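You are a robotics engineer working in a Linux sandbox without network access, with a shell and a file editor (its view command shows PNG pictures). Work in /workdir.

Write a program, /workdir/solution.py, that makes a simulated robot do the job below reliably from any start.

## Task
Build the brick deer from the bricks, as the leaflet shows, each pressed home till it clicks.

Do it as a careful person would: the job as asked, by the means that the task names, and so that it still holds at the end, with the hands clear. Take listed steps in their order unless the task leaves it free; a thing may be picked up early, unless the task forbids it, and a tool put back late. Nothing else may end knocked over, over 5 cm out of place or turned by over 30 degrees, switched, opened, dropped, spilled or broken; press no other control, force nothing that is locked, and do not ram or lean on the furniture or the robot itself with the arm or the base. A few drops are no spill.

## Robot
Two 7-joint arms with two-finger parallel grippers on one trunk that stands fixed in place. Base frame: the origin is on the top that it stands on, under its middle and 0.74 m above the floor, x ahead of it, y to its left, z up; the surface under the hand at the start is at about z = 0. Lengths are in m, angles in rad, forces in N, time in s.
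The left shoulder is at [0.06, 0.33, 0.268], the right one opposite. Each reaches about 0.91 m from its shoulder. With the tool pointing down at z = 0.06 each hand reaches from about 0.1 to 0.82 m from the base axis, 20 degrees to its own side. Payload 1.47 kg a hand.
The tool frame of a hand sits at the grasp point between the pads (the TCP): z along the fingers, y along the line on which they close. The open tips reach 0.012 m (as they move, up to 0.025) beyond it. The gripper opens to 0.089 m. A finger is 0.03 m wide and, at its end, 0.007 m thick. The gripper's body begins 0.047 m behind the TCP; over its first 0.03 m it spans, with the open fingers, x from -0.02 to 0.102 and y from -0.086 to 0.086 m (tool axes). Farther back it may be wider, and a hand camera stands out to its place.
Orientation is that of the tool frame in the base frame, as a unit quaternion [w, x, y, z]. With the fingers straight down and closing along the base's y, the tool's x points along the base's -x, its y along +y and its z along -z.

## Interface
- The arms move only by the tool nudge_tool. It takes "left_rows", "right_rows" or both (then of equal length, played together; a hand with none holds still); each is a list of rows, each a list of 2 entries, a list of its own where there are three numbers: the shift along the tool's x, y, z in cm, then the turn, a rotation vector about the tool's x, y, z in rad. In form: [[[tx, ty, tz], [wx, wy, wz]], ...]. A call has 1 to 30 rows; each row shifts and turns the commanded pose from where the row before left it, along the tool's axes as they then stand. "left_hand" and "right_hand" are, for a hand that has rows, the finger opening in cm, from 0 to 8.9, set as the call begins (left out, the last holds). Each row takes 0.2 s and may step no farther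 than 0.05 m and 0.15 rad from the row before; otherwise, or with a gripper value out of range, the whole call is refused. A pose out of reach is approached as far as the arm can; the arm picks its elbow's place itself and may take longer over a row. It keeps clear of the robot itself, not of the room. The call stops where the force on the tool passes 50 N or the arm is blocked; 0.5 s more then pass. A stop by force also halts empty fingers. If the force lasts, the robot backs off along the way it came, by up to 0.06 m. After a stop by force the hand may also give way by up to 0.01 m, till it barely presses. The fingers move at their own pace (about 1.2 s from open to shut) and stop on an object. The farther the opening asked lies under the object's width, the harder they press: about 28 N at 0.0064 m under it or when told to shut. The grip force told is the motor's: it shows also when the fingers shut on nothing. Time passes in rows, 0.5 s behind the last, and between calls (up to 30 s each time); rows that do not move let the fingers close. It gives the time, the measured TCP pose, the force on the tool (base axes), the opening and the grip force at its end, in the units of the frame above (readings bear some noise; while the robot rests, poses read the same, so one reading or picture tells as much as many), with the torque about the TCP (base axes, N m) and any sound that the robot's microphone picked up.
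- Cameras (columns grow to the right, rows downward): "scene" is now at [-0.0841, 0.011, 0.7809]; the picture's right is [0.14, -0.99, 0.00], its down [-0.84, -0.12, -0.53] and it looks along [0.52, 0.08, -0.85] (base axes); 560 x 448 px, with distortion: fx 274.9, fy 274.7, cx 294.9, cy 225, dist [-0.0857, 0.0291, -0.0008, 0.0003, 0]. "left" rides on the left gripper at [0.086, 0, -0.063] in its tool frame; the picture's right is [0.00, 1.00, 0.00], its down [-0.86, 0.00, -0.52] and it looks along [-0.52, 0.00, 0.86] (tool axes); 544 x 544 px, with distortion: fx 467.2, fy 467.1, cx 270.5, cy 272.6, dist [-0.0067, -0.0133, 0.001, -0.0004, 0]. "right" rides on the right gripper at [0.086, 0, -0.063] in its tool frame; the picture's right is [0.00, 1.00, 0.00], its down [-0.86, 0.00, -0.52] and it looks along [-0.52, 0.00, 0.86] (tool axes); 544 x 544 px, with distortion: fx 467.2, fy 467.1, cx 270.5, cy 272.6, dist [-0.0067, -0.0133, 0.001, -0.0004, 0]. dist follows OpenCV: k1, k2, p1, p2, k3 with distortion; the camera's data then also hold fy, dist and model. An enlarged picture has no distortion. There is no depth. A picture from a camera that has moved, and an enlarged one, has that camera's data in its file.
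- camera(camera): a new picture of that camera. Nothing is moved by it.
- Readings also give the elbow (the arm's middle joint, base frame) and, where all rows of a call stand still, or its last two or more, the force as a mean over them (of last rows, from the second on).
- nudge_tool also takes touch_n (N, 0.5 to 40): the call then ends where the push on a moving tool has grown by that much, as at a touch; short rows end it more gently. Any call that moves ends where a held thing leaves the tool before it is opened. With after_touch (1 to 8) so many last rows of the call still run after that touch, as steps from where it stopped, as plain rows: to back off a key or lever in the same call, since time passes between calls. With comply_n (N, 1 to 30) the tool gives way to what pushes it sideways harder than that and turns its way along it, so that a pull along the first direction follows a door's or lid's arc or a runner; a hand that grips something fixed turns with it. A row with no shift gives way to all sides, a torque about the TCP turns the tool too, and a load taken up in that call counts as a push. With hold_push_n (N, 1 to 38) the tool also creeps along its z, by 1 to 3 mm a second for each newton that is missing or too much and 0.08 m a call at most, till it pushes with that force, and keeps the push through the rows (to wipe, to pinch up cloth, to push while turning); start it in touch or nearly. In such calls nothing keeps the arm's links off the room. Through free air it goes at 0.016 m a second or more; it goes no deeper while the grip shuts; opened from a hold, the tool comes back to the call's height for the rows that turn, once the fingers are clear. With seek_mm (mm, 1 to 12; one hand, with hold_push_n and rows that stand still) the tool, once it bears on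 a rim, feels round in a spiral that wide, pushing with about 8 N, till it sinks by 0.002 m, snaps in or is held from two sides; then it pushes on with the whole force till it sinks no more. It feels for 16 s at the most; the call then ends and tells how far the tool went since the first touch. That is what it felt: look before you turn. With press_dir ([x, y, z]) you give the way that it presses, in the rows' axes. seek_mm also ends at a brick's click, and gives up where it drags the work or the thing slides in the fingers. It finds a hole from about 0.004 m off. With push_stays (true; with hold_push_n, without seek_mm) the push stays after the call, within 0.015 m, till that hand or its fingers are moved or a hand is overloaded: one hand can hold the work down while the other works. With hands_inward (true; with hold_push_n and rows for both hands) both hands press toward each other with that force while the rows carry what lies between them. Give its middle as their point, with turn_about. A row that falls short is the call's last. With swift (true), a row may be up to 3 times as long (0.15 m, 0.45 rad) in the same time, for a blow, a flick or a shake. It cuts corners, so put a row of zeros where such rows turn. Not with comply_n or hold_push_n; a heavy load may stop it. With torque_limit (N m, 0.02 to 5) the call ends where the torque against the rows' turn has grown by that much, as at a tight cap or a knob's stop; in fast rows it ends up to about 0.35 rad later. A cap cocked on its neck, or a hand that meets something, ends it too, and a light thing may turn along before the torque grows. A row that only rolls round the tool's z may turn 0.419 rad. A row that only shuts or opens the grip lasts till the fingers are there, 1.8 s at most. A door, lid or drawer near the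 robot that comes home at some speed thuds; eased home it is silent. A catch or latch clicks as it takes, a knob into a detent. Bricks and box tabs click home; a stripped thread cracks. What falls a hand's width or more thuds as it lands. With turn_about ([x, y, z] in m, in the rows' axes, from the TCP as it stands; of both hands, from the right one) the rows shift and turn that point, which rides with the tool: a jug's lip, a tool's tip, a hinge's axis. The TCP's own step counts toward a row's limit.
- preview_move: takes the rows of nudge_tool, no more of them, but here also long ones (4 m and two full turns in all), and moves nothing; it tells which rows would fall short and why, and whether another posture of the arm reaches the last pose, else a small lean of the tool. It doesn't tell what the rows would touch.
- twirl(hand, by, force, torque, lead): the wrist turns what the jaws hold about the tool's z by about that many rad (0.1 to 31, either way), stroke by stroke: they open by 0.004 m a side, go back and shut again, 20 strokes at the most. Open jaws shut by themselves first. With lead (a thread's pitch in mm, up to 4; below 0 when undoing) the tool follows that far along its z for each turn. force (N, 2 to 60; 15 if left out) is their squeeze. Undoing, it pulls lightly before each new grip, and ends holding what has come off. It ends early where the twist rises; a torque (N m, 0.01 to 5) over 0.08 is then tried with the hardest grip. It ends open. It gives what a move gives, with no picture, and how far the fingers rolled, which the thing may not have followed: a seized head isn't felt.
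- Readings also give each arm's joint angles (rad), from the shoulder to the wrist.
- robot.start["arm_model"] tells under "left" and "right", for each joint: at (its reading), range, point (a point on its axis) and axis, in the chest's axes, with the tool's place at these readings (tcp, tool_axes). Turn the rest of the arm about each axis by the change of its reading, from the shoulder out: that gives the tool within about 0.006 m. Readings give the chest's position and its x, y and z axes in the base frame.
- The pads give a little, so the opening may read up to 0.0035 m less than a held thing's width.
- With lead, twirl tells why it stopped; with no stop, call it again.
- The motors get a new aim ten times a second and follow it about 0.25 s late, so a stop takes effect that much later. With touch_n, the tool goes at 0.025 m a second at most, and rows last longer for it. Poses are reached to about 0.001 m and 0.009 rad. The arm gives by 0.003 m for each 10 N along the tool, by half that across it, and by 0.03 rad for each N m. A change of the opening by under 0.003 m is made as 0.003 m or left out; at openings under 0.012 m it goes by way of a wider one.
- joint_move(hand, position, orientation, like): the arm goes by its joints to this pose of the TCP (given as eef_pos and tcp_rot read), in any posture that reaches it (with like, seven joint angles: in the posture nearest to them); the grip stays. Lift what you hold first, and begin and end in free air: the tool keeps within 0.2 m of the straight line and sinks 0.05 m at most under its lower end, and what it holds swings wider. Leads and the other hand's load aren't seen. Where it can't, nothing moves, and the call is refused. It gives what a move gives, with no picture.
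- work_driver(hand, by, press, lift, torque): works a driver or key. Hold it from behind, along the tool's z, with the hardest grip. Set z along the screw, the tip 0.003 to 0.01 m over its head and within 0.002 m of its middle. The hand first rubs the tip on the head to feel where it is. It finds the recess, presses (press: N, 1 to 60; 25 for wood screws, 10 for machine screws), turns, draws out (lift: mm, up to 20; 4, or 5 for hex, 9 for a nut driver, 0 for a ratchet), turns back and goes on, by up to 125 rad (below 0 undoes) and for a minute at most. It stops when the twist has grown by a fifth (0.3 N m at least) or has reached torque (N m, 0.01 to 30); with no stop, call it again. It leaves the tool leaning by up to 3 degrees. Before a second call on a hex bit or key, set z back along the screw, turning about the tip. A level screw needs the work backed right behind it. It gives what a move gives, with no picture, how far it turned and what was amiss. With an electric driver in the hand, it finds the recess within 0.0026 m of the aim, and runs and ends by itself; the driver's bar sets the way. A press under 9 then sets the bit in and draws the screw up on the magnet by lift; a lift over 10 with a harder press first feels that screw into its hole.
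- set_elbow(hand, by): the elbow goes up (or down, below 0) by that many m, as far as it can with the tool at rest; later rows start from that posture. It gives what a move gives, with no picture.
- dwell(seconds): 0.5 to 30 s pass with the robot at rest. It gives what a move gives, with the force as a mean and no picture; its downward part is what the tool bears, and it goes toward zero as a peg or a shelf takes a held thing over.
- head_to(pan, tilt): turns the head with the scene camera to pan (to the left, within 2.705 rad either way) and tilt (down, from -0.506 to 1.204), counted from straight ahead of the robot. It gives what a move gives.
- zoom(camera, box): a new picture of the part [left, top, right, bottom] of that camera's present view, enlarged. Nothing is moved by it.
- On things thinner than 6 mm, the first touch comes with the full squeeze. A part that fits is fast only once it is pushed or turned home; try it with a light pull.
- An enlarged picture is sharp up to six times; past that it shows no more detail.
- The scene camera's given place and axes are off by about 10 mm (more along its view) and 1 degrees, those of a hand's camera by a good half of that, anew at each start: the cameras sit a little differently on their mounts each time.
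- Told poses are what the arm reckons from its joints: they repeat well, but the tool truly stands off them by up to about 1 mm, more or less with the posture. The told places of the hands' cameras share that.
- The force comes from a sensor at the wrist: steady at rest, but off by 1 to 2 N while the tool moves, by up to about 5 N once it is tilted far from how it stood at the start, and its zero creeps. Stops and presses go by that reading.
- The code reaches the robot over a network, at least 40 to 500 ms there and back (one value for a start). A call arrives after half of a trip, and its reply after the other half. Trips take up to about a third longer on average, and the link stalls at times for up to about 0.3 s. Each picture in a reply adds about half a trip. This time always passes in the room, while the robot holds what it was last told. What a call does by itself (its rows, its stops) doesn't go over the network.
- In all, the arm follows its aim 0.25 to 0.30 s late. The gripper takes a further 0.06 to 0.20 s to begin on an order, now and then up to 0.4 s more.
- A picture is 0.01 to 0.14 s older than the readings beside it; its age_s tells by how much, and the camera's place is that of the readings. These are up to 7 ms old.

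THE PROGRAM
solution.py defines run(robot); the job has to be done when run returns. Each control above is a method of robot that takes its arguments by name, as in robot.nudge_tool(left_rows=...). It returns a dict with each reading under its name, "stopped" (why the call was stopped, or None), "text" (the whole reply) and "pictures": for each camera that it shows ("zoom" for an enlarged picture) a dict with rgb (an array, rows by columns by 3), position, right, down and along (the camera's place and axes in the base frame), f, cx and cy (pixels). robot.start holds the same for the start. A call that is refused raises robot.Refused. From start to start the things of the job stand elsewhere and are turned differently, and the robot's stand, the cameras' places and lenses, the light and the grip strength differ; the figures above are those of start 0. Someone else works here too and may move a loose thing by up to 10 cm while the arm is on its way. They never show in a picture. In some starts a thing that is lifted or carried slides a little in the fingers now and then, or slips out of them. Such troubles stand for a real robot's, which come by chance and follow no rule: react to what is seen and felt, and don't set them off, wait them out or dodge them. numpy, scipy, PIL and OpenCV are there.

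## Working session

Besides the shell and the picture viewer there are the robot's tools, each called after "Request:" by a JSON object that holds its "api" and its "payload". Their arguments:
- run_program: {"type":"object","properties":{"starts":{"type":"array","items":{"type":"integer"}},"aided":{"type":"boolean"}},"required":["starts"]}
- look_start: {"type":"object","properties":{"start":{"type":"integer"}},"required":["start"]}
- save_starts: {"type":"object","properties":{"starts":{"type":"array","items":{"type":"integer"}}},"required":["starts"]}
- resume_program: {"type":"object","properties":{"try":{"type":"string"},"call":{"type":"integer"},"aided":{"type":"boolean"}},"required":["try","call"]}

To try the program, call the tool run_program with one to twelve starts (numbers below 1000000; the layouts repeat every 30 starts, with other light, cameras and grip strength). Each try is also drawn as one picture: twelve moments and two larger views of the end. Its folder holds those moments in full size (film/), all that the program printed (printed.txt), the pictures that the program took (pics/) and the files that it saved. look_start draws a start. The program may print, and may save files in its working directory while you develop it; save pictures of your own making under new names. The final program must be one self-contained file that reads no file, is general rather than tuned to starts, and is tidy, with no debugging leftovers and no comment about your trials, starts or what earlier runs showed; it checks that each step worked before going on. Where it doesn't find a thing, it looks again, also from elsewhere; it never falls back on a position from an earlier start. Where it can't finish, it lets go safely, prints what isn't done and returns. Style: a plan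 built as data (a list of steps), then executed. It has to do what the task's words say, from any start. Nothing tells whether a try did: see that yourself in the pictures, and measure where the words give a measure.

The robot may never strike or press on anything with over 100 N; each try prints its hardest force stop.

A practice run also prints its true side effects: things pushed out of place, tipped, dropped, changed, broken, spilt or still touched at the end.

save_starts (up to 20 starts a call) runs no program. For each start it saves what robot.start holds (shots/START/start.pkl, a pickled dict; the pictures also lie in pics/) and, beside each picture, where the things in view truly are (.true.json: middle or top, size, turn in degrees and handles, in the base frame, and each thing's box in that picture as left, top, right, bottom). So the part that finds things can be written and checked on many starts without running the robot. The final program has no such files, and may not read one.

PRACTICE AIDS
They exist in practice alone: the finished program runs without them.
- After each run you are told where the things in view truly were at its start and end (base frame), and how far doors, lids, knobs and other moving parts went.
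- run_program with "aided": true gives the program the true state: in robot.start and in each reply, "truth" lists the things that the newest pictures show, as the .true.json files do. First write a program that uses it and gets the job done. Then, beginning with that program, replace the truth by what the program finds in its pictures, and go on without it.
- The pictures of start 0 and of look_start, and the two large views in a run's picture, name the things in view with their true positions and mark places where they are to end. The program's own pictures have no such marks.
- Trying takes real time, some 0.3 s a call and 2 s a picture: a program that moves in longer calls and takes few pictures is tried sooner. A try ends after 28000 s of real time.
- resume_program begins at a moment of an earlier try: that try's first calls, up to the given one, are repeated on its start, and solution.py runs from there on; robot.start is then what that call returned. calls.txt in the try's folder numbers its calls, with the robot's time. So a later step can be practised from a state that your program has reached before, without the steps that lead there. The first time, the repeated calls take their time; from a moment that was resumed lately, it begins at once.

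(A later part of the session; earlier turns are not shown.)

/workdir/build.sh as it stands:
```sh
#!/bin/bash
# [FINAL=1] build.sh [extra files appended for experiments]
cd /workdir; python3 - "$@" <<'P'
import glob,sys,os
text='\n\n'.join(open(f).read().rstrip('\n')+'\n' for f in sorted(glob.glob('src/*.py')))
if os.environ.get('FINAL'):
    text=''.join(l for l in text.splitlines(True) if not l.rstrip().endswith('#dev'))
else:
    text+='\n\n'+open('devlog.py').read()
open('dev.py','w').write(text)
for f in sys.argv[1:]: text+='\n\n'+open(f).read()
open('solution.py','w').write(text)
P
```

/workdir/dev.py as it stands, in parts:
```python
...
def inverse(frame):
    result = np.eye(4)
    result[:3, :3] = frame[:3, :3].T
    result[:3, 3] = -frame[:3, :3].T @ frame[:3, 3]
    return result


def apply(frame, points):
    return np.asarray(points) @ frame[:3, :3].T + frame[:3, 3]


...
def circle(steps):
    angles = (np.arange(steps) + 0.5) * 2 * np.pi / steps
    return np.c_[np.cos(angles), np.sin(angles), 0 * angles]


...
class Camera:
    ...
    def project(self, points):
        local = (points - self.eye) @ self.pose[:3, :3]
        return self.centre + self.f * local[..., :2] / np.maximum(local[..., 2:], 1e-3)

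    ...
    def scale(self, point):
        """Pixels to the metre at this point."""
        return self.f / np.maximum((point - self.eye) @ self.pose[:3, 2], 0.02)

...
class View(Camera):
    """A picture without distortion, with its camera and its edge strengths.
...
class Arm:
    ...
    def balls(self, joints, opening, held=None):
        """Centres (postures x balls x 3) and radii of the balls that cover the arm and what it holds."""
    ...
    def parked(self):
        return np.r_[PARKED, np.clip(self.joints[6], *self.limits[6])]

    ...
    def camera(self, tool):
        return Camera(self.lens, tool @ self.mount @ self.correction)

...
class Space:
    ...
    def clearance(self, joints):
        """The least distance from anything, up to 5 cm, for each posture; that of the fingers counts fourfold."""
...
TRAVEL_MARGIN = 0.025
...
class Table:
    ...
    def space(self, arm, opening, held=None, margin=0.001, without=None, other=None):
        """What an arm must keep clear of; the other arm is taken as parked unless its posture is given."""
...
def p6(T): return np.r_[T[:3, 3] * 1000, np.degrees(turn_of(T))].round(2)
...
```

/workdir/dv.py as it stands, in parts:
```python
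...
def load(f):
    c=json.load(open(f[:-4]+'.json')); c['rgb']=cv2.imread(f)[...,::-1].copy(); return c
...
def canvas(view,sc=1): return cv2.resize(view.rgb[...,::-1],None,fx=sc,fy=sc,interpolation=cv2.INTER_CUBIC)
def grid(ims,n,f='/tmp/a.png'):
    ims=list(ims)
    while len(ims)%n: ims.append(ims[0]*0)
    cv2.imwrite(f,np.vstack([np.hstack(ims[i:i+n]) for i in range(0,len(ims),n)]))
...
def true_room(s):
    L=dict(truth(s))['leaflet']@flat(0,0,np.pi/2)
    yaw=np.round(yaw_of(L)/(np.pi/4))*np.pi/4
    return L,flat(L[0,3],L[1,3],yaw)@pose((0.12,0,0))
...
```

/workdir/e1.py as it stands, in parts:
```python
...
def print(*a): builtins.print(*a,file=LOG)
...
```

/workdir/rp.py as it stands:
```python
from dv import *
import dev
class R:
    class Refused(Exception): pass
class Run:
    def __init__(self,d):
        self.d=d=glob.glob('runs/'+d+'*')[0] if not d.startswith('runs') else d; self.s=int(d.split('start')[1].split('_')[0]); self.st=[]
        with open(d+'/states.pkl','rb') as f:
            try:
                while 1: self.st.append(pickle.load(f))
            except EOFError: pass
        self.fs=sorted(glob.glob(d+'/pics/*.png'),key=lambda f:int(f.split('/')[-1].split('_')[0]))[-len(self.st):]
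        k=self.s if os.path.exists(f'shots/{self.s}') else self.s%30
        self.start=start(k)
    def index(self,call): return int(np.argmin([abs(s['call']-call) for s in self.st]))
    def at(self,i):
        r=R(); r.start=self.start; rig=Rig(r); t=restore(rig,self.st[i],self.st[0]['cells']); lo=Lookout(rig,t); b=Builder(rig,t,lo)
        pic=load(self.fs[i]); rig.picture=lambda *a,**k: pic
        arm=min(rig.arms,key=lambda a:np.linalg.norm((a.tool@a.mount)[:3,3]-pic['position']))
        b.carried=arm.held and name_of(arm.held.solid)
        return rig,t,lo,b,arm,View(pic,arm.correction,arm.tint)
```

Request:
{"api": "run_program", "payload": {"starts": [0,3,5,6,7,13,25,29]}}

```text
start 0: the program ran to its end; ended at 1961 s after 1046 calls; force stops 0; side effects: none; picture: runs/030_start0/film.png
truly, at the start (base frame, m): green base plate middle [0.468, 0.031, 0.005], turned 8.0 degrees; black two-by-two brick middle [0.276, 0.102, 0.012], turned -90.0 degrees; black two-by-two brick middle [0.648, 0.003, 0.012], turned 15.0 degrees; brown two-by-two brick middle [0.197, 0.099, 0.012], turned -179.0 degrees; brown two-by-two brick middle [0.838, -0.197, 0.012], turned 128.0 degrees; brown two-by-six brick middle [0.212, -0.011, 0.012], turned 40.0 degrees; white two-by-two sloped brick middle [0.635, 0.242, 0.012], turned -117.0 degrees; white two-by-two brick middle [0.675, -0.059, 0.012], turned -5.0 degrees; brown two-by-two brick middle [0.614, -0.115, 0.012], turned -20.0 degrees; brown two-by-three brick middle [0.757, -0.084, 0.012], turned -57.0 degrees; brown two-by-four building plate middle [0.5, -0.116, 0.005], turned -19.0 degrees; beige one-by-two brick middle [0.735, -0.012, 0.012], turned -51.0 degrees; beige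 one-by-two brick middle [0.455, 0.172, 0.012], turned 44.0 degrees; beige one-by-four building plate middle [0.403, -0.161, 0.005], turned 116.0 degrees; beige one-by-four building plate middle [0.743, 0.126, 0.005], turned -24.0 degrees; leaflet middle [0.434, -0.35, 0.133], turned 178.0 degrees
truly, at the end (base frame, m): green base plate middle [0.456, 0.028, 0.005], turned 8.0 degrees; black two-by-two brick middle [0.488, 0.032, 0.018], turned -172.0 degrees; black two-by-two brick middle [0.425, 0.023, 0.018], turned 98.0 degrees; brown two-by-two brick middle [0.488, 0.032, 0.095], turned 8.0 degrees; brown two-by-two brick middle [0.488, 0.032, 0.037], turned -172.0 degrees; brown two-by-six brick middle [0.456, 0.027, 0.057], turned -172.0 degrees; white two-by-two sloped brick middle [0.425, 0.023, 0.076], turned 8.0 degrees; white two-by-two brick middle [0.488, 0.032, 0.076], turned -172.0 degrees; brown two-by-two brick middle [0.424, 0.023, 0.037], turned -172.0 degrees; brown two-by-three brick middle [0.496, 0.033, 0.114], turned 8.0 degrees; brown two-by-four building plate middle [0.488, 0.032, 0.127], turned 98.0 degrees; beige one-by-two brick middle [0.491, 0.008, 0.14], turned 8.0 degrees; beige one-by-four building plate middle [0.491, 0.008, 0.153], turned -172.0 degrees; beige one-by-four building plate middle [0.484, 0.056, 0.153], turned -172.0 degrees
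hind leg: test drop
front leg: test drop
front leg: the way down is not clear
front leg: the brown 2x2 is not where it was
body: test drop
tail: test drop
chest: test drop
brow: test drop
left antler's top: test drop
The deer is built.

start 3: the program ran to its end; ended at 1877 s after 1073 calls; force stops 0; side effects: none; picture: runs/030_start3/film.png
truly, at the start (base frame, m): green base plate middle [0.522, 0.064, 0.005], turned 95.0 degrees; black two-by-two brick middle [0.306, -0.108, 0.012], turned 91.0 degrees; black two-by-two brick middle [0.707, -0.019, 0.012], turned -150.0 degrees; brown two-by-two brick middle [0.353, 0.263, 0.012], turned -179.0 degrees; brown two-by-two brick middle [0.669, -0.088, 0.012], turned 144.0 degrees; brown two-by-six brick middle [0.12, 0.097, 0.012], turned 101.0 degrees; white two-by-two sloped brick middle [0.502, -0.127, 0.012], turned 57.0 degrees; white two-by-two brick middle [0.395, -0.178, 0.012], turned -128.0 degrees; brown two-by-two brick middle [0.694, 0.198, 0.012], turned 92.0 degrees; brown two-by-three brick middle [0.733, -0.178, 0.012], turned -4.0 degrees; brown two-by-four building plate middle [0.322, 0.071, 0.005], turned 48.0 degrees; beige one-by-two brick middle [0.808, -0.136, 0.012], turned -142.0 degrees; beige one-by-two brick middle [0.425, 0.039, 0.012], turned 155.0 degrees; beige one-by-four building plate middle [0.609, 0.154, 0.005], turned 95.0 degrees; beige one-by-four building plate middle [0.593, -0.109, 0.005], turned -62.0 degrees; leaflet middle [0.545, -0.338, 0.133], turned -179.0 degrees
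truly, at the end (base frame, m): green base plate middle [0.51, 0.067, 0.005], turned 95.0 degrees; black two-by-two brick middle [0.507, 0.099, 0.018], turned -175.0 degrees; black two-by-two brick middle [0.513, 0.035, 0.018], turned -175.0 degrees; brown two-by-two brick middle [0.513, 0.035, 0.037], turned 95.0 degrees; brown two-by-two brick middle [0.507, 0.099, 0.037], turned 5.0 degrees; brown two-by-six brick middle [0.51, 0.067, 0.057], turned -85.0 degrees; white two-by-two sloped brick middle [0.512, 0.035, 0.076], turned 95.0 degrees; white two-by-two brick middle [0.507, 0.099, 0.076], turned -175.0 degrees; brown two-by-two brick middle [0.507, 0.099, 0.095], turned -85.0 degrees; brown two-by-three brick middle [0.506, 0.107, 0.114], turned -85.0 degrees; brown two-by-four building plate middle [0.507, 0.099, 0.127], turned -175.0 degrees; beige one-by-two brick middle [0.483, 0.097, 0.14], turned -85.0 degrees; beige one-by-two brick middle [0.53, 0.101, 0.14], turned 95.0 degrees; beige one-by-four building plate middle [0.483, 0.097, 0.153], turned 95.0 degrees; beige one-by-four building plate middle [0.53, 0.101, 0.153], turned 95.0 degrees
hind hoof: the black 2x2 is not where it was
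front hoof: test drop
front leg: test drop
tail: test drop
tail: the white slope is not where it was
tail: the white slope is not where it was
neck: test drop
head: test drop
brow: test drop
right antler's stem: test drop
left antler's top: test drop
The deer is built.

start 5: the program ran to its end; ended at 2093 s after 1093 calls; force stops 2, the hardest at 355 N; side effects: none; picture: runs/030_start5/film.png
truly, at the start (base frame, m): green base plate middle [0.477, -0.175, 0.005], turned 59.0 degrees; black two-by-two brick middle [0.398, -0.037, 0.012], turned -20.0 degrees; black two-by-two brick middle [0.364, 0.04, 0.012], turned 156.0 degrees; brown two-by-two brick middle [0.42, 0.09, 0.012], turned -169.0 degrees; brown two-by-two brick middle [0.247, 0.048, 0.012], turned 79.0 degrees; brown two-by-six brick middle [0.783, -0.003, 0.012], turned -15.0 degrees; white two-by-two sloped brick middle [0.615, -0.003, 0.012], turned -36.0 degrees; white two-by-two brick middle [0.161, 0.165, 0.012], turned 127.0 degrees; brown two-by-two brick middle [0.404, 0.169, 0.012], turned -75.0 degrees; brown two-by-three brick middle [0.292, -0.082, 0.012], turned -135.0 degrees; brown two-by-four building plate middle [0.245, 0.132, 0.005], turned -126.0 degrees; beige one-by-two brick middle [0.105, -0.038, 0.012], turned -118.0 degrees; beige one-by-two brick middle [0.607, -0.18, 0.012], turned 17.0 degrees; beige one-by-four building plate middle [0.623, -0.11, 0.005], turned 147.0 degrees; beige one-by-four building plate middle [0.18, -0.1, 0.005], turned 66.0 degrees; leaflet middle [0.418, 0.337, 0.133], turned -1.0 degrees
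truly, at the end (base frame, m): green base plate middle [0.431, -0.12, 0.005], turned 85.0 degrees; black two-by-two brick middle [0.429, -0.152, 0.018], turned -95.0 degrees; black two-by-two brick middle [0.434, -0.088, 0.018], turned -5.0 degrees; brown two-by-two brick middle [0.434, -0.088, 0.037], turned 175.0 degrees; brown two-by-two brick middle [0.429, -0.152, 0.037], turned -5.0 degrees; brown two-by-six brick middle [0.431, -0.12, 0.057], turned -95.0 degrees; white two-by-two sloped brick middle [0.428, -0.152, 0.076], turned 85.0 degrees; white two-by-two brick middle [0.434, -0.088, 0.076], turned 175.0 degrees; brown two-by-two brick middle [0.434, -0.088, 0.095], turned -95.0 degrees; brown two-by-three brick middle [0.434, -0.08, 0.114], turned 85.0 degrees; brown two-by-four building plate middle [0.434, -0.088, 0.127], turned 175.0 degrees; beige one-by-two brick middle [0.41, -0.086, 0.14], turned 85.0 degrees; beige one-by-two brick middle [0.458, -0.09, 0.14], turned -95.0 degrees; beige one-by-four building plate middle [0.41, -0.086, 0.153], turned 86.0 degrees; beige one-by-four building plate middle [0.458, -0.09, 0.153], turned 85.0 degrees
front hoof: test drop
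front hoof: the base plate is not where it was
body: test drop
tail: the white slope is not where it was
chest: test drop
chest: something lies where the white 2x2 was to be laid
chest: something lies where the white 2x2 was to be laid
right antler's stem: test drop
right antler's stem: the left arm was stopped: stopped (left hand): the force on the tool passed its limit at 74 N (the readings are from after the stop); the commanded pose is now the measured one
right antler's stem: the left arm was stopped: stopped (left hand): the force on the tool passed its limit at 355 N (the readings are from after the stop); the commanded pose is now the measured one
right antler's stem: there is no place to look from
right antler's stem: there is no place to look from
left antler's top: test drop
left antler's top: the beige 1x4 plate is not where it was
left antler's top: the brick is not in the left hand
left antler's top: the beige 1x4 plate is not where it was
left antler's top: the brick is not in the left hand
left antler's top: the beige 1x4 plate is not where it was
The deer is built.

start 6: the program ran to its end; ended at 1580 s after 962 calls; force stops 0; side effects: none; picture: runs/030_start6/film.png
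truly, at the start (base frame, m): green base plate middle [0.449, 0.006, 0.005], turned -2.0 degrees; black two-by-two brick middle [0.452, 0.1, 0.012], turned -164.0 degrees; black two-by-two brick middle [0.202, -0.24, 0.012], turned 140.0 degrees; brown two-by-two brick middle [0.605, -0.063, 0.012], turned -86.0 degrees; brown two-by-two brick middle [0.106, 0.191, 0.012], turned -21.0 degrees; brown two-by-six brick middle [0.691, -0.02, 0.012], turned 126.0 degrees; white two-by-two sloped brick middle [0.02, -0.116, 0.012], turned -102.0 degrees; white two-by-two brick middle [0.309, 0.048, 0.012], turned -19.0 degrees; brown two-by-two brick middle [0.158, -0.091, 0.012], turned 99.0 degrees; brown two-by-three brick middle [0.296, 0.132, 0.012], turned 35.0 degrees; brown two-by-four building plate middle [0.793, -0.018, 0.005], turned -45.0 degrees; beige one-by-two brick middle [0.343, -0.174, 0.012], turned 47.0 degrees; beige one-by-two brick middle [0.593, -0.248, 0.012], turned 50.0 degrees; beige one-by-four building plate middle [0.521, -0.188, 0.005], turned -142.0 degrees; beige one-by-four building plate middle [0.466, -0.106, 0.005], turned -73.0 degrees; leaflet middle [0.421, 0.302, 0.133], turned -3.0 degrees
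truly, at the end (base frame, m): green base plate middle [0.434, 0.002, 0.005], turned -3.0 degrees; black two-by-two brick middle [0.466, 0.0, 0.018], turned 177.0 degrees; black two-by-two brick middle [0.402, 0.004, 0.018], turned 177.0 degrees; brown two-by-two brick middle [0.402, 0.004, 0.037], turned -93.0 degrees; brown two-by-two brick middle [0.402, 0.003, 0.095], turned 87.0 degrees; brown two-by-six brick middle [0.434, 0.002, 0.057], turned 177.0 degrees; white two-by-two sloped brick middle [0.466, 0.0, 0.076], turned 177.0 degrees; white two-by-two brick middle [0.402, 0.004, 0.076], turned 177.0 degrees; brown two-by-two brick middle [0.466, 0.0, 0.037], turned -3.0 degrees; brown two-by-three brick middle [0.394, 0.004, 0.114], turned -4.0 degrees; brown two-by-four building plate middle [0.402, 0.003, 0.127], turned 87.0 degrees; beige one-by-two brick middle [0.403, 0.027, 0.14], turned 176.0 degrees; beige one-by-two brick middle [0.4, -0.021, 0.14], turned -3.0 degrees; beige one-by-four building plate middle [0.403, 0.027, 0.153], turned -4.0 degrees; beige one-by-four building plate middle [0.4, -0.021, 0.152], turned -4.0 degrees
hind leg: the brown 2x2 is not where it was
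hind leg: test drop
hind leg: the brick is not in the right hand
body: test drop
neck: test drop
brow: test drop
right antler's stem: test drop
left antler's stem: test drop
The deer is built.

start 7: the program ran to its end; ended at 2293 s after 1249 calls; force stops 0; side effects: none; picture: runs/030_start7/film.png
truly, at the start (base frame, m): green base plate middle [0.471, -0.024, 0.005], turned -14.0 degrees; black two-by-two brick middle [0.481, 0.128, 0.012], turned 50.0 degrees; black two-by-two brick middle [0.004, 0.174, 0.012], turned 94.0 degrees; brown two-by-two brick middle [0.551, 0.08, 0.012], turned -90.0 degrees; brown two-by-two brick middle [0.122, -0.225, 0.012], turned -144.0 degrees; brown two-by-six brick middle [0.642, 0.134, 0.012], turned 94.0 degrees; white two-by-two sloped brick middle [0.288, 0.079, 0.012], turned 114.0 degrees; white two-by-two brick middle [0.286, -0.056, 0.012], turned 31.0 degrees; brown two-by-two brick middle [0.153, 0.092, 0.012], turned 120.0 degrees; brown two-by-three brick middle [0.152, 0.215, 0.012], turned 50.0 degrees; brown two-by-four building plate middle [0.611, -0.017, 0.005], turned -141.0 degrees; beige one-by-two brick middle [0.174, -0.18, 0.012], turned 177.0 degrees; beige one-by-two brick middle [0.521, -0.168, 0.012], turned 125.0 degrees; beige one-by-four building plate middle [0.457, -0.202, 0.005], turned 7.0 degrees; beige one-by-four building plate middle [0.273, 0.011, 0.005], turned 29.0 degrees; leaflet middle [0.451, 0.329, 0.133], turned -4.0 degrees
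truly, at the end (base frame, m): green base plate middle [0.456, -0.024, 0.005], turned -15.0 degrees; black two-by-two brick middle [0.487, -0.033, 0.018], turned 75.0 degrees; black two-by-two brick middle [0.425, -0.016, 0.018], turned 165.0 degrees; brown two-by-two brick middle [0.487, -0.033, 0.037], turned -105.0 degrees; brown two-by-two brick middle [0.425, -0.016, 0.095], turned -105.0 degrees; brown two-by-six brick middle [0.456, -0.024, 0.057], turned -15.0 degrees; white two-by-two sloped brick middle [0.487, -0.033, 0.076], turned 165.0 degrees; white two-by-two brick middle [0.425, -0.016, 0.076], turned 75.0 degrees; brown two-by-two brick middle [0.425, -0.016, 0.037], turned -15.0 degrees; brown two-by-three brick middle [0.417, -0.014, 0.114], turned 165.0 degrees; brown two-by-four building plate middle [0.425, -0.016, 0.127], turned -105.0 degrees; beige one-by-two brick middle [0.418, -0.04, 0.14], turned 165.0 degrees; beige one-by-two brick middle [0.431, 0.007, 0.14], turned 165.0 degrees; beige one-by-four building plate middle [0.431, 0.007, 0.153], turned 164.0 degrees; beige one-by-four building plate middle [0.418, -0.04, 0.153], turned 165.0 degrees
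body: the brown 2x6 is not where it was
head: test drop
left antler's stem: test drop
left antler's top: test drop
left antler's top: no beige 1x4 plate is to be found
left antler's top: no beige 1x4 plate is to be found
left antler's top: no beige 1x4 plate is to be found
left antler's top: no beige 1x4 plate is to be found
left antler's top: no beige 1x4 plate is to be found
left antler's top: no beige 1x4 plate is to be found
firming the tail: there is nothing under the left hand
The deer is built.

start 13: the program ran to its end; ended at 1780 s after 1132 calls; force stops 0; side effects: none; picture: runs/030_start13/film.png
truly, at the start (base frame, m): green base plate middle [0.473, -0.078, 0.005], turned -178.0 degrees; black two-by-two brick middle [0.242, 0.169, 0.012], turned -46.0 degrees; black two-by-two brick middle [0.771, -0.004, 0.012], turned -126.0 degrees; brown two-by-two brick middle [0.393, 0.17, 0.012], turned 53.0 degrees; brown two-by-two brick middle [0.722, -0.218, 0.012], turned 67.0 degrees; brown two-by-six brick middle [0.302, -0.081, 0.012], turned -36.0 degrees; white two-by-two sloped brick middle [0.891, -0.204, 0.012], turned 79.0 degrees; white two-by-two brick middle [0.809, -0.085, 0.012], turned -123.0 degrees; brown two-by-two brick middle [0.678, -0.149, 0.012], turned -126.0 degrees; brown two-by-three brick middle [0.55, 0.019, 0.012], turned 44.0 degrees; brown two-by-four building plate middle [0.195, -0.043, 0.005], turned 82.0 degrees; beige one-by-two brick middle [0.676, -0.041, 0.012], turned -150.0 degrees; beige one-by-two brick middle [0.49, 0.078, 0.012], turned 12.0 degrees; beige one-by-four building plate middle [0.466, 0.158, 0.005], turned 96.0 degrees; beige one-by-four building plate middle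 [0.64, 0.194, 0.005], turned -158.0 degrees; leaflet middle [0.446, -0.335, 0.133], turned -172.0 degrees
truly, at the end (base frame, m): green base plate middle [0.453, -0.091, 0.005], turned -179.0 degrees; black two-by-two brick middle [0.485, -0.091, 0.018], turned -179.0 degrees; black two-by-two brick middle [0.421, -0.092, 0.018], turned 91.0 degrees; brown two-by-two brick middle [0.485, -0.091, 0.095], turned 91.0 degrees; brown two-by-two brick middle [0.485, -0.091, 0.037], turned -89.0 degrees; brown two-by-six brick middle [0.453, -0.091, 0.057], turned 1.0 degrees; white two-by-two sloped brick middle [0.421, -0.092, 0.076], turned 1.0 degrees; white two-by-two brick middle [0.485, -0.091, 0.076], turned -179.0 degrees; brown two-by-two brick middle [0.421, -0.092, 0.037], turned 91.0 degrees; brown two-by-three brick middle [0.493, -0.091, 0.114], turned -179.0 degrees; brown two-by-four building plate middle [0.485, -0.091, 0.127], turned -89.0 degrees; beige one-by-two brick middle [0.484, -0.067, 0.14], turned -179.0 degrees; beige one-by-two brick middle [0.485, -0.115, 0.14], turned 1.0 degrees; beige one-by-four building plate middle [0.485, -0.115, 0.153], turned 1.0 degrees; beige one-by-four building plate middle [0.484, -0.067, 0.153], turned 1.0 degrees
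hind leg: test drop
front leg: test drop
body: test drop
tail: the right hand was stopped on its way down
tail: the right hand was stopped on its way down
tail: test drop
chest: the white 2x2 is not where it was
chest: the white 2x2 is not where it was
chest: the white 2x2 is not where it was
chest: the white 2x2 is not where it was
chest: test drop
neck: test drop
head: test drop
brow: test drop
right antler's top: test drop
The deer is built.

start 25: the program ran to its end; ended at 1369 s after 912 calls; force stops 0; side effects: none; picture: runs/030_start25/film.png
truly, at the start (base frame, m): green base plate middle [0.245, -0.048, 0.005], turned -87.0 degrees; black two-by-two brick middle [0.314, -0.203, 0.012], turned -99.0 degrees; black two-by-two brick middle [0.455, 0.302, 0.012], turned -166.0 degrees; brown two-by-two brick middle [0.415, -0.155, 0.012], turned -82.0 degrees; brown two-by-two brick middle [0.286, 0.314, 0.012], turned -147.0 degrees; brown two-by-six brick middle [0.379, -0.371, 0.012], turned 116.0 degrees; white two-by-two sloped brick middle [0.35, 0.042, 0.012], turned -95.0 degrees; white two-by-two brick middle [0.249, 0.257, 0.012], turned 164.0 degrees; brown two-by-two brick middle [0.304, 0.101, 0.012], turned 85.0 degrees; brown two-by-three brick middle [0.455, 0.077, 0.012], turned -47.0 degrees; brown two-by-four building plate middle [0.34, -0.066, 0.005], turned -65.0 degrees; beige one-by-two brick middle [0.409, -0.008, 0.012], turned 107.0 degrees; beige one-by-two brick middle [0.233, 0.066, 0.012], turned -157.0 degrees; beige one-by-four building plate middle [0.134, -0.078, 0.005], turned 43.0 degrees; beige one-by-four building plate middle [0.475, 0.391, 0.005], turned 10.0 degrees; leaflet middle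 [0.663, 0.024, 0.133], turned -90.0 degrees
truly, at the end (base frame, m): green base plate middle [0.241, -0.068, 0.005], turned -86.0 degrees; black two-by-two brick middle [0.239, -0.036, 0.018], turned -176.0 degrees; black two-by-two brick middle [0.243, -0.1, 0.018], turned 94.0 degrees; brown two-by-two brick middle [0.243, -0.1, 0.037], turned 4.0 degrees; brown two-by-two brick middle [0.239, -0.036, 0.037], turned -86.0 degrees; brown two-by-six brick middle [0.241, -0.068, 0.057], turned 94.0 degrees; white two-by-two sloped brick middle [0.244, -0.1, 0.076], turned 94.0 degrees; white two-by-two brick middle [0.239, -0.033, 0.079], turned 4.0 degrees; brown two-by-two brick middle [0.239, -0.027, 0.099], turned 4.0 degrees; brown two-by-three brick middle [0.238, -0.013, 0.114], turned -86.0 degrees; brown two-by-four building plate middle [0.238, -0.017, 0.129], turned 4.0 degrees; beige one-by-two brick middle [0.262, -0.011, 0.141], turned 94.0 degrees; beige one-by-two brick middle [0.423, 0.042, 0.012], turned 135.0 degrees; beige one-by-four building plate middle [0.131, -0.074, 0.005], turned 49.0 degrees; beige one-by-four building plate middle [0.475, 0.391, 0.005], turned 10.0 degrees
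hind leg: test drop
front leg: the right arm was stopped: stopped (right hand): the held thing left the tool; the commanded pose is now the measured one
body: test drop
tail: test drop
chest: the right arm was stopped: stopped (right hand): the held thing left the tool; the commanded pose is now the measured one
neck: test drop
left antler's stem: the right hand was stopped on its way down
left antler's stem: the right hand was stopped on its way down
left antler's stem: the right hand was stopped on its way down
left antler's stem: the right hand was stopped on its way down
left antler's stem: the right hand was stopped on its way down
left antler's stem: the right hand was stopped on its way down
left antler's stem: the base plate is not where it was
left antler's stem: the work is not where it was
left antler's stem: the work is not where it was
left antler's stem: the work is not where it was
left antler's stem: the work is not where it was
left antler's stem: the work is not where it was
left antler's stem: the work is not where it was
left antler's stem: the work is not where it was
left antler's stem: the work is not where it was
left antler's stem: the work is not where it was
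Not done: left antler's stem, right antler's top, left antler's top, firming the tail, firming the left antler's top

start 29: the program ran to its end; ended at 705 s after 450 calls; force stops 0; side effects: none; picture: runs/030_start29/film.png
truly, at the start (base frame, m): green base plate middle [0.535, -0.137, 0.005], turned 86.0 degrees; black two-by-two brick middle [0.204, -0.055, 0.012], turned 20.0 degrees; black two-by-two brick middle [0.534, 0.025, 0.012], turned -13.0 degrees; brown two-by-two brick middle [0.355, -0.137, 0.012], turned -9.0 degrees; brown two-by-two brick middle [0.652, 0.193, 0.012], turned 72.0 degrees; brown two-by-six brick middle [0.392, 0.017, 0.012], turned -10.0 degrees; white two-by-two sloped brick middle [0.675, 0.04, 0.012], turned 74.0 degrees; white two-by-two brick middle [0.731, -0.075, 0.012], turned 117.0 degrees; brown two-by-two brick middle [0.823, 0.092, 0.012], turned 56.0 degrees; brown two-by-three brick middle [0.535, 0.122, 0.012], turned 98.0 degrees; brown two-by-four building plate middle [0.423, -0.14, 0.005], turned 129.0 degrees; beige one-by-two brick middle [0.685, -0.189, 0.012], turned -103.0 degrees; beige one-by-two brick middle [0.655, -0.044, 0.012], turned 94.0 degrees; beige one-by-four building plate middle [0.659, -0.132, 0.005], turned -18.0 degrees; beige one-by-four building plate middle [0.866, -0.093, 0.005], turned 119.0 degrees; leaflet middle [0.585, -0.359, 0.133], turned 179.0 degrees
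truly, at the end (base frame, m): green base plate middle [0.469, 0.076, 0.019], turned -5.0 degrees; black two-by-two brick middle [0.502, 0.069, 0.033], turned -3.0 degrees; black two-by-two brick middle [0.437, 0.075, 0.031], turned 175.0 degrees; brown two-by-two brick middle [0.285, -0.175, 0.012], turned -15.0 degrees; brown two-by-two brick middle [0.252, 0.016, 0.012], turned 90.0 degrees; brown two-by-six brick middle [0.353, 0.087, 0.012], turned 77.0 degrees; white two-by-two sloped brick middle [0.675, 0.04, 0.012], turned 74.0 degrees; white two-by-two brick middle [0.731, -0.075, 0.012], turned 117.0 degrees; brown two-by-two brick middle [0.823, 0.092, 0.012], turned 56.0 degrees; brown two-by-three brick middle [0.535, 0.122, 0.012], turned 98.0 degrees; brown two-by-four building plate middle [0.423, -0.14, 0.005], turned 129.0 degrees; beige one-by-two brick middle [0.685, -0.189, 0.012], turned -103.0 degrees; beige one-by-two brick middle [0.655, -0.044, 0.012], turned 94.0 degrees; beige one-by-four building plate middle [0.659, -0.132, 0.005], turned -18.0 degrees; beige one-by-four building plate middle [0.866, -0.093, 0.005], turned 119.0 degrees
front hoof: test drop
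hind leg: the brown 2x2 is not where it was
hind leg: test drop
hind leg: the base plate is not where it was
hind leg: the base plate could not be found again
hind leg: the base plate could not be found again
hind leg: the base plate could not be found again
hind leg: the base plate could not be found again
hind leg: the base plate could not be found again
hind leg: the base plate could not be found again
hind leg: the base plate could not be found again
hind leg: the base plate could not be found again
hind leg: the base plate could not be found again
hind leg: the base plate could not be found again
hind leg: the base plate could not be found again
hind leg: the base plate could not be found again
hind leg: the base plate could not be found again
Not done: hind leg, front leg, body, tail, chest, neck, head, brow, right antler's stem, left antler's stem, right antler's top, left antler's top, firming the tail, firming the left antler's top
```

```bash
cd /workdir; sed -n "/DROP right antler's stem/,\$p" runs/030_start5/log.txt | sed 's/  */ /g' | cut -c1-220 | head -40; grep -n "passed its limit" runs/030_start5/calls.txt | cut -c1-300 | head
```

```text
DROP right antler's stem [0.0035 0.0182 0.0594] shot 121
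SETBACK test drop
STEP right antler's stem call 632
 LOST at [ 462.6 -74.9 221.8 -6.65 -179.65 0.18] 0.0
 travel right 1 0.05 [0.05 0.05]
 travel left 1 0.04 [0.05 0.05]
 survey left 0 1 known 2 green 0.0
 ledge 0.068 [0.73 0.81 0.75 0.74] [13 13 13 13]
 ledge 0.087 [0.96 0.88] [13 13]
 ledge 0.126 [0.73 0.79] [13 13]
 ledge 0.132 [0.67 0.73 0.7 0.72 0.63 0.68 0.61 0.73] [13 13 13 13 13 13 13 13]
 travel left 1 0.01 [0.05 0.05]
 survey left 2 0 known 3 green 0.0
 ledge 0.068 [0.87 0.91 0.74 0.73] [13 13 13 13]
 ledge 0.087 [0. 0.97] [ 0 13]
 ledge 0.126 [0.87 0.83] [13 13]
 ledge 0.132 [0.78 0.69 0.8 0.65 0.78 0.66 0.7 0.63] [13 13 13 13 13 13 13 13]
 travel left 1 0.01 [0.05 0.05]
 survey left 1 1 known 3 green 0.0
 travel left 1 0.01 [0.0356 0.0353]
 travel right 1 0.03 [0.0255 0.0254]
 survey right 0 1 known 3 green 0.0
 travel right 1 0.0 [0.05 0.05]
 survey right 0 1 known 3 green 0.0
 travel right 1 0.01 [0.05 0.05]
 travel left 1 0.0 [0.0254 0.0259]
 survey left 0 0 known 3 green 0.0
 travel left 1 0.01 [0.0341 0.0353]
 travel right 1 0.04 [0.05 0.05]
 survey right 0 1 known 3 green 0.0
 travel right 2 0.05 [0.0224 0.0227]
 survey right 1 3 known 3 green 0.0
 travel right 2 0.01 [0.0232 0.0233]
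 survey right 0 0 known 3 green 0.0
 travel right 1 0.03 [0.05 0.05]
 survey right 2 1 known 3 green 0.0
 ledge 0.068 [0.73 0.8 0.65 0.69] [13 13 13 13]
 ledge 0.087 [0.38 0.77] [13 13]
 ledge 0.126 [0.87 0.82] [13 13]
 ledge 0.132 [0.78 0.68 0.78 0.67 0.78 0.73 0.79 0.73] [13 13 13 13 13 13 13 13]
```

```bash
cd /workdir; sed -n "/DROP right antler's stem/,\$p" runs/030_start5/log.txt | grep -v ledge | sed 's/  */ /g' | cut -c1-200 | sed -n 26,70p; head -3 runs/030_start5/calls.txt | cut -c1-300
```

```text
 survey right 0 0 known 3 green 0.0
 travel right 1 0.03 [0.05 0.05]
 survey right 2 1 known 3 green 0.0
 perched [-35.57 -0.01 87.29 -0.43 -0.83 89.54] 0.54 [-38.38 -7.9 94.55 -7.45 26.63 90.04] 0.65
 travel right 1 0.0 [0.05 0.05]
 travel left 1 0.01 [0.05 0.05]
 survey left 2 1 known 3 green 0.0
 travel left 1 0.05 [0.0309 0.0353]
 travel right 2 0.12 [0.0468 0.0478]
 survey right 0 3 known 3 green 0.0
 travel right 2 0.04 [0.0295 0.0295]
 survey right 0 1 known 3 green 0.0
 travel right 1 0.02 [0.05 0.05]
 survey right 0 3 known 3 green 0.0
 travel right 2 0.03 [0.0279 0.0282]
 survey right 0 1 known 3 green 0.0
 travel right 1 0.05 [0.05 0.05]
 travel left 2 0.09 [0.0325 0.03 ]
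 survey left 0 2 known 3 green 0.0
 HEARD 692 joint_move stopped (left hand): the force on the tool passed its limit at 74 N (the readings are from after the stop); the commanded pose is now the measured one []
SETBACK the left arm was stopped: stopped (left hand): the force on the tool passed its limit at 74 N (the readings are from after the stop); the commanded pose is now the measured one
STEP right antler's stem call 692
 HEARD 693 joint_move stopped (left hand): the force on the tool passed its limit at 355 N (the readings are from after the stop); the commanded pose is now the measured one []
SETBACK the left arm was stopped: stopped (left hand): the force on the tool passed its limit at 355 N (the readings are from after the stop); the commanded pose is now the measured one
STEP right antler's stem call 693
 travel left 2 0.05 [0.0313 0.0353]
 travel right 1 0.05 [0.024 0.0244]
 survey right 0 1 known 3 green 0.0
 travel right 1 0.02 [0.05 0.05]
 survey right 2 2 known 3 green 0.0
SETBACK there is no place to look from
STEP right antler's stem call 700
SETBACK there is no place to look from
STEP right antler's stem call 700
 travel right 1 0.01 [0.025 0.0254]
 survey right 0 1 known 3 green 0.0
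 travel right 1 0.04 [0.0451 0.0457]
 survey right 0 4 known 3 green 0.0
 travel right 1 0.06 [0.0351 0.035 ]
 survey right 0 2 known 3 green 0.0
 travel right 1 0.03 [0.0273 0.0282]
 survey right 0 2 known 3 green 0.0
 travel right 2 0.02 [0.05 0.05]
 travel left 1 0.02 [0.031 0.0322]
 survey left 0 0 known 3 green 0.0
1 1.9 s joint_move
2 3.9 s joint_move
3 5.7 s joint_move
```

```bash
cd /workdir; ls runs/030_start5; sed -n 686,697p runs/030_start5/calls.txt; cat > t26.py <<'E'
from rp import *
import dev
r=Run('runs/030_start5'); 
for i,s in enumerate(r.st):
    if 686<=s['call']<=699: print(i,s['call'],[a['joints'].round(2) for a in s['arms']],p6(s['arms'][0]['tool']),s['arms'][0]['opening'],r.fs[i][-14:])
i=max(i for i,s in enumerate(r.st) if s['call']<=692)
rig,t,lo,b,arm,view=r.at(i); print('wall',p6(t.wall),'leaflet',p6(t.leaflet),'cups',[p6(c)[:2] for c in t.cups],'base',p6(t.base))
print(true_room(5)[0][:3,3], p6(true_room(5)[1]))
grid([canvas(r.at(k)[5]) for k in (i-1,i,i+1)],3)
E
python3 t26.py
```

```text
calls.txt
film
film.png
log.txt
pics
printed.txt
solution.py
states.pkl
686 1280.9 s joint_move
687 1282.9 s joint_move
688 1284.5 s joint_move
689 1286.2 s joint_move
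690 1287.9 s joint_move
691 1288.4 s camera
692 1293.8 s joint_move
693 1295.8 s joint_move
694 1298.4 s joint_move
695 1300.7 s joint_move
696 1305.1 s joint_move
697 1308.8 s joint_move
136 691 [array([-2.24, -0.97, -0.55,  2.39, -0.13,  2.1 , -2.51]), array([ 0.01, -0.41,  0.28,  1.28,  0.13,  2.2 , -2.53])] [ -59.2   332.9   321.4  -173.25   -0.18  -48.4 ] 0.0396 s/752_left.png
137 698 [array([ 0.01, -0.42,  0.28,  1.28,  0.12,  2.2 , -2.37]), array([ 1.15,  0.86, -0.05,  1.04, -0.16,  1.31,  1.95])] [274.   203.4  591.   -37.79 172.34  -1.59] 0.0261 /759_right.png
wall [389.08 468.81   0.     0.     0.    90.66] leaflet [426.56 337.96   0.     0.     0.    88.5 ] cups [array([-97.81, 366.45])] base [ 435.29 -124.75    0.      0.      0.     85.56]
[0.418 0.337 0.   ] [418. 457.   0.   0.   0.  90.]
```

View /workdir/runs/030_start5/film.png

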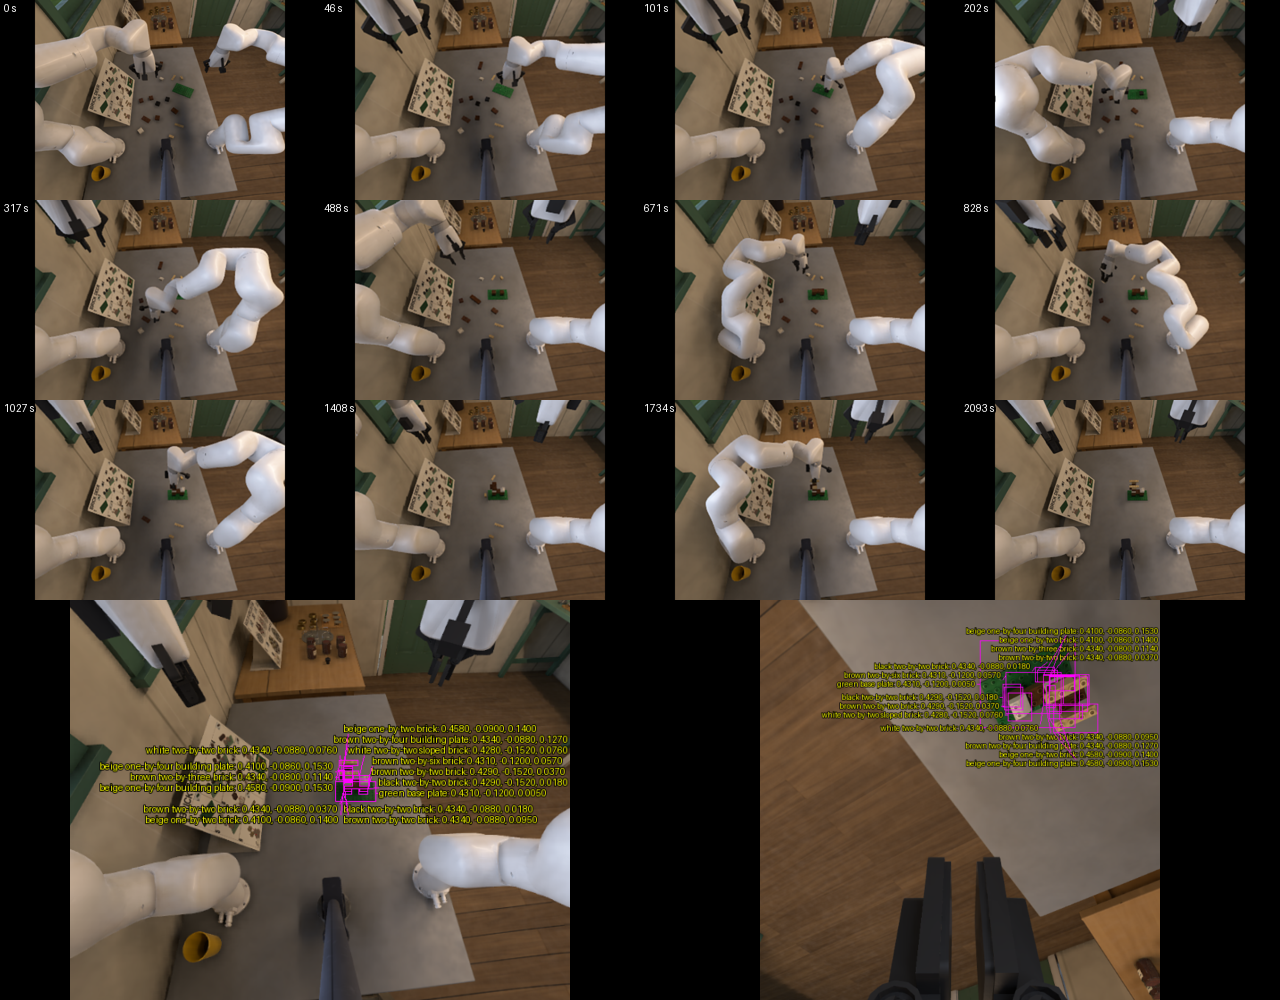

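```bash
cd /workdir; cat > solution.py <<'E'
def run(robot):
    s = robot.start
    for k, v in s.items():
        if k not in ("pictures", "arm_model", "text"): print(k, v)
    robot.head_to(pan=1.3, tilt=1.0)
    robot.camera(camera="scene")
    robot.camera(camera="left")
E
```

```text
(no output)
```

Request:
{"api": "resume_program", "payload": {"try": "030_start5", "call": 692}}

```text
start 5: the program ran to its end; ended at 1297 s after 3 calls; force stops 1, the hardest at 74 N; side effects: none; picture: runs/031_start5/film.png
truly, at the start (base frame, m): green base plate middle [0.477, -0.175, 0.005], turned 59.0 degrees; black two-by-two brick middle [0.398, -0.037, 0.012], turned -20.0 degrees; black two-by-two brick middle [0.364, 0.04, 0.012], turned 156.0 degrees; brown two-by-two brick middle [0.42, 0.09, 0.012], turned -169.0 degrees; brown two-by-two brick middle [0.247, 0.048, 0.012], turned 79.0 degrees; brown two-by-six brick middle [0.783, -0.003, 0.012], turned -15.0 degrees; white two-by-two sloped brick middle [0.615, -0.003, 0.012], turned -36.0 degrees; white two-by-two brick middle [0.161, 0.165, 0.012], turned 127.0 degrees; brown two-by-two brick middle [0.404, 0.169, 0.012], turned -75.0 degrees; brown two-by-three brick middle [0.292, -0.082, 0.012], turned -135.0 degrees; brown two-by-four building plate middle [0.245, 0.132, 0.005], turned -126.0 degrees; beige one-by-two brick middle [0.105, -0.038, 0.012], turned -118.0 degrees; beige one-by-two brick middle [0.607, -0.18, 0.012], turned 17.0 degrees; beige one-by-four building plate middle [0.623, -0.11, 0.005], turned 147.0 degrees; beige one-by-four building plate middle [0.18, -0.1, 0.005], turned 66.0 degrees; leaflet middle [0.418, 0.337, 0.133], turned -1.0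 degrees
truly, at the end (base frame, m): green base plate middle [0.436, -0.124, 0.005], turned 86.0 degrees; black two-by-two brick middle [0.434, -0.156, 0.018], turned -94.0 degrees; black two-by-two brick middle [0.439, -0.092, 0.018], turned -4.0 degrees; brown two-by-two brick middle [0.439, -0.092, 0.037], turned 176.0 degrees; brown two-by-two brick middle [0.434, -0.156, 0.037], turned -4.0 degrees; brown two-by-six brick middle [0.436, -0.124, 0.057], turned -94.0 degrees; white two-by-two sloped brick middle [0.434, -0.156, 0.076], turned 86.0 degrees; white two-by-two brick middle [0.438, -0.092, 0.076], turned 176.0 degrees; brown two-by-two brick middle [0.438, -0.092, 0.095], turned -94.0 degrees; brown two-by-three brick middle [0.438, -0.084, 0.114], turned 86.0 degrees; brown two-by-four building plate middle [0.438, -0.092, 0.127], turned 176.0 degrees; beige one-by-two brick middle [0.105, -0.038, 0.012], turned -118.0 degrees; beige one-by-two brick middle [0.436, -0.024, 0.012], turned 4.0 degrees; beige one-by-four building plate middle [0.623, -0.11, 0.005], turned 147.0 degrees; beige one-by-four building plate middle [0.18, -0.1, 0.005], turned 66.0 degrees; plastic cup middle [-0.08, 0.37, 0.048], turned 0.0 degrees
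stopped stopped (left hand): the force on the tool passed its limit at 74 N (the readings are from after the stop); the commanded pose is now the measured one
time 1293.8
left_eef_pos [-0.0451, 0.3916, 0.3803]
left_tcp_rot [0.084, 0.978, -0.142, 0.128]
left_wrist_force [0.3, -1.5, -0.1]
left_ft_torque [0.11, 0.1, 0.03]
left_gripper_width 0.0356
left_grip_force 0.8
left_joint angles [-1.855, -0.981, -0.304, 2.248, -0.15, 2.133, -2.342]
left_elbow [0.1051, 0.119, 0.473]
right_eef_pos [0.2742, -0.2026, 0.5903]
right_tcp_rot [0.028, 0.132, 0.991, 0.009]
right_wrist_force [-0.7, -0.5, -0.4]
right_ft_torque [0.09, -0.11, 0.01]
right_gripper_width 0.0079
right_grip_force 0.0
right_joint angles [0.009, -0.414, 0.278, 1.283, 0.127, 2.196, -2.531]
right_elbow [-0.012, -0.316, 0.5571]
chest position [-0.0, 0.0, 0.2679]
chest axes [[1.0, -0.0001, 0.0], [0.0001, 1.0, 0.0], [0.0, 0.0, 1.0]]
head pan, tilt [-0.08, 1.044]
stops so far 1, the hardest at 74 N
stopped (left hand) the force on the tool passed its limit at 74 N (the readings are from after the stop); the commanded pose is now the measured one
```

```bash
cd /workdir; ./build.sh; ls runs/031_start5/pics | tail -8; cat > t27.py <<'E'
from rp import *
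import dev
r=Run('runs/030_start5'); rig,t,lo,b,arm,view=r.at(136); arm=rig.arms[0]
j0=arm.joints.copy(); j1=np.array([-1.855, -0.981, -0.304, 2.248, -0.15, 2.133, -2.342])
print('dir',(j1-j0).round(2),'to park',(arm.parked()-j0).round(2))
sp=t.space(arm,arm.opening,None,TRAVEL_MARGIN)
print('clear',sp.clearance(np.linspace(j0,j1,6)))
c,rad=arm.balls(j1[None],arm.opening); c=c[0]
for k in list(range(5,24))+list(range(24,28)): 
    d=np.linalg.norm(c[:10]-c[k],axis=1)-rad[:10]-rad[k]
    print(k,(c[k]*1000).round(),rad[k],'wall',round(-apply(inverse(t.wall),c[k])[0]-rad[k],3),'trunk',d.min().round(3) if k>18 else '')
print('max y of hand',(c[24:,1]+rad[24:]).max())
fs=sorted(glob.glob('runs/031_start5/pics/*.png'))[-2:]; ims=[]
for f in fs:
    p=load(f); v=View(p); im=canvas(v,2)
    if 'scene' in f:
        for q,rr in zip(c,rad):
            u=v.project(q); cv2.circle(im,(int(u[0]*2),int(u[1]*2)),int(rr*v.scale(q)*2),(0,255,255),1)
    ims.append(cv2.resize(im,(int(im.shape[1]*800/im.shape[0]),800)))
cv2.imwrite('/tmp/a.png',np.hstack(ims))
E
python3 t27.py
```

```text
756_scene.json
756_scene.png
757_left.json
757_left.png
dir [ 0.38 -0.01  0.25 -0.14 -0.02  0.04  0.16] to park [ 2.2   0.55  0.85 -1.11  0.27  0.1   0.  ]
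clear [ 0.0325  0.032   0.0303  0.012  -0.0076 -0.024 ]
5 [132. 351. 268.] 0.052 wall 0.063 trunk 
6 [151. 305. 301.] 0.048 wall 0.113 trunk 
7 [163. 243. 343.] 0.05 wall 0.173 trunk 
8 [ 91. 222. 343.] 0.052 wall 0.191 trunk 
9 [104. 178. 374.] 0.048 wall 0.239 trunk 
10 [108. 143. 420.] 0.05 wall 0.272 trunk 
11 [105. 119. 472.] 0.052 wall 0.295 trunk 
12 [ 43.  88. 455.] 0.048 wall 0.329 trunk 
13 [ 14. 118. 504.] 0.045 wall 0.302 trunk 
14 [-15. 150. 556.] 0.047 wall 0.267 trunk 
15 [ 41. 188. 576.] 0.045 wall 0.231 trunk 
16 [ 12. 238. 592.] 0.042 wall 0.184 trunk 
17 [-16. 277. 605.] 0.042 wall 0.145 trunk 
18 [-78. 304. 616.] 0.038 wall 0.121 trunk 
19 [-116.  350.  631.] 0.04 wall 0.073 trunk 0.285
20 [-68. 376. 637.] 0.043 wall 0.045 trunk 0.273
21 [-86. 410. 626.] 0.043 wall 0.01 trunk 0.288
22 [-102.  442.  621.] 0.045 wall -0.024 trunk 0.304
23 [-89. 430. 563.] 0.042 wall -0.009 trunk 0.249
24 [-77. 420. 514.] 0.042 wall 0.002 trunk 0.198
25 [ 20. 383. 466.] 0.022 wall 0.06 trunk 0.132
26 [ -2. 393. 490.] 0.016 wall 0.056 trunk 0.168
27 [-27. 404. 513.] 0.016 wall 0.044 trunk 0.199
max y of hand 0.46860713482731725
```

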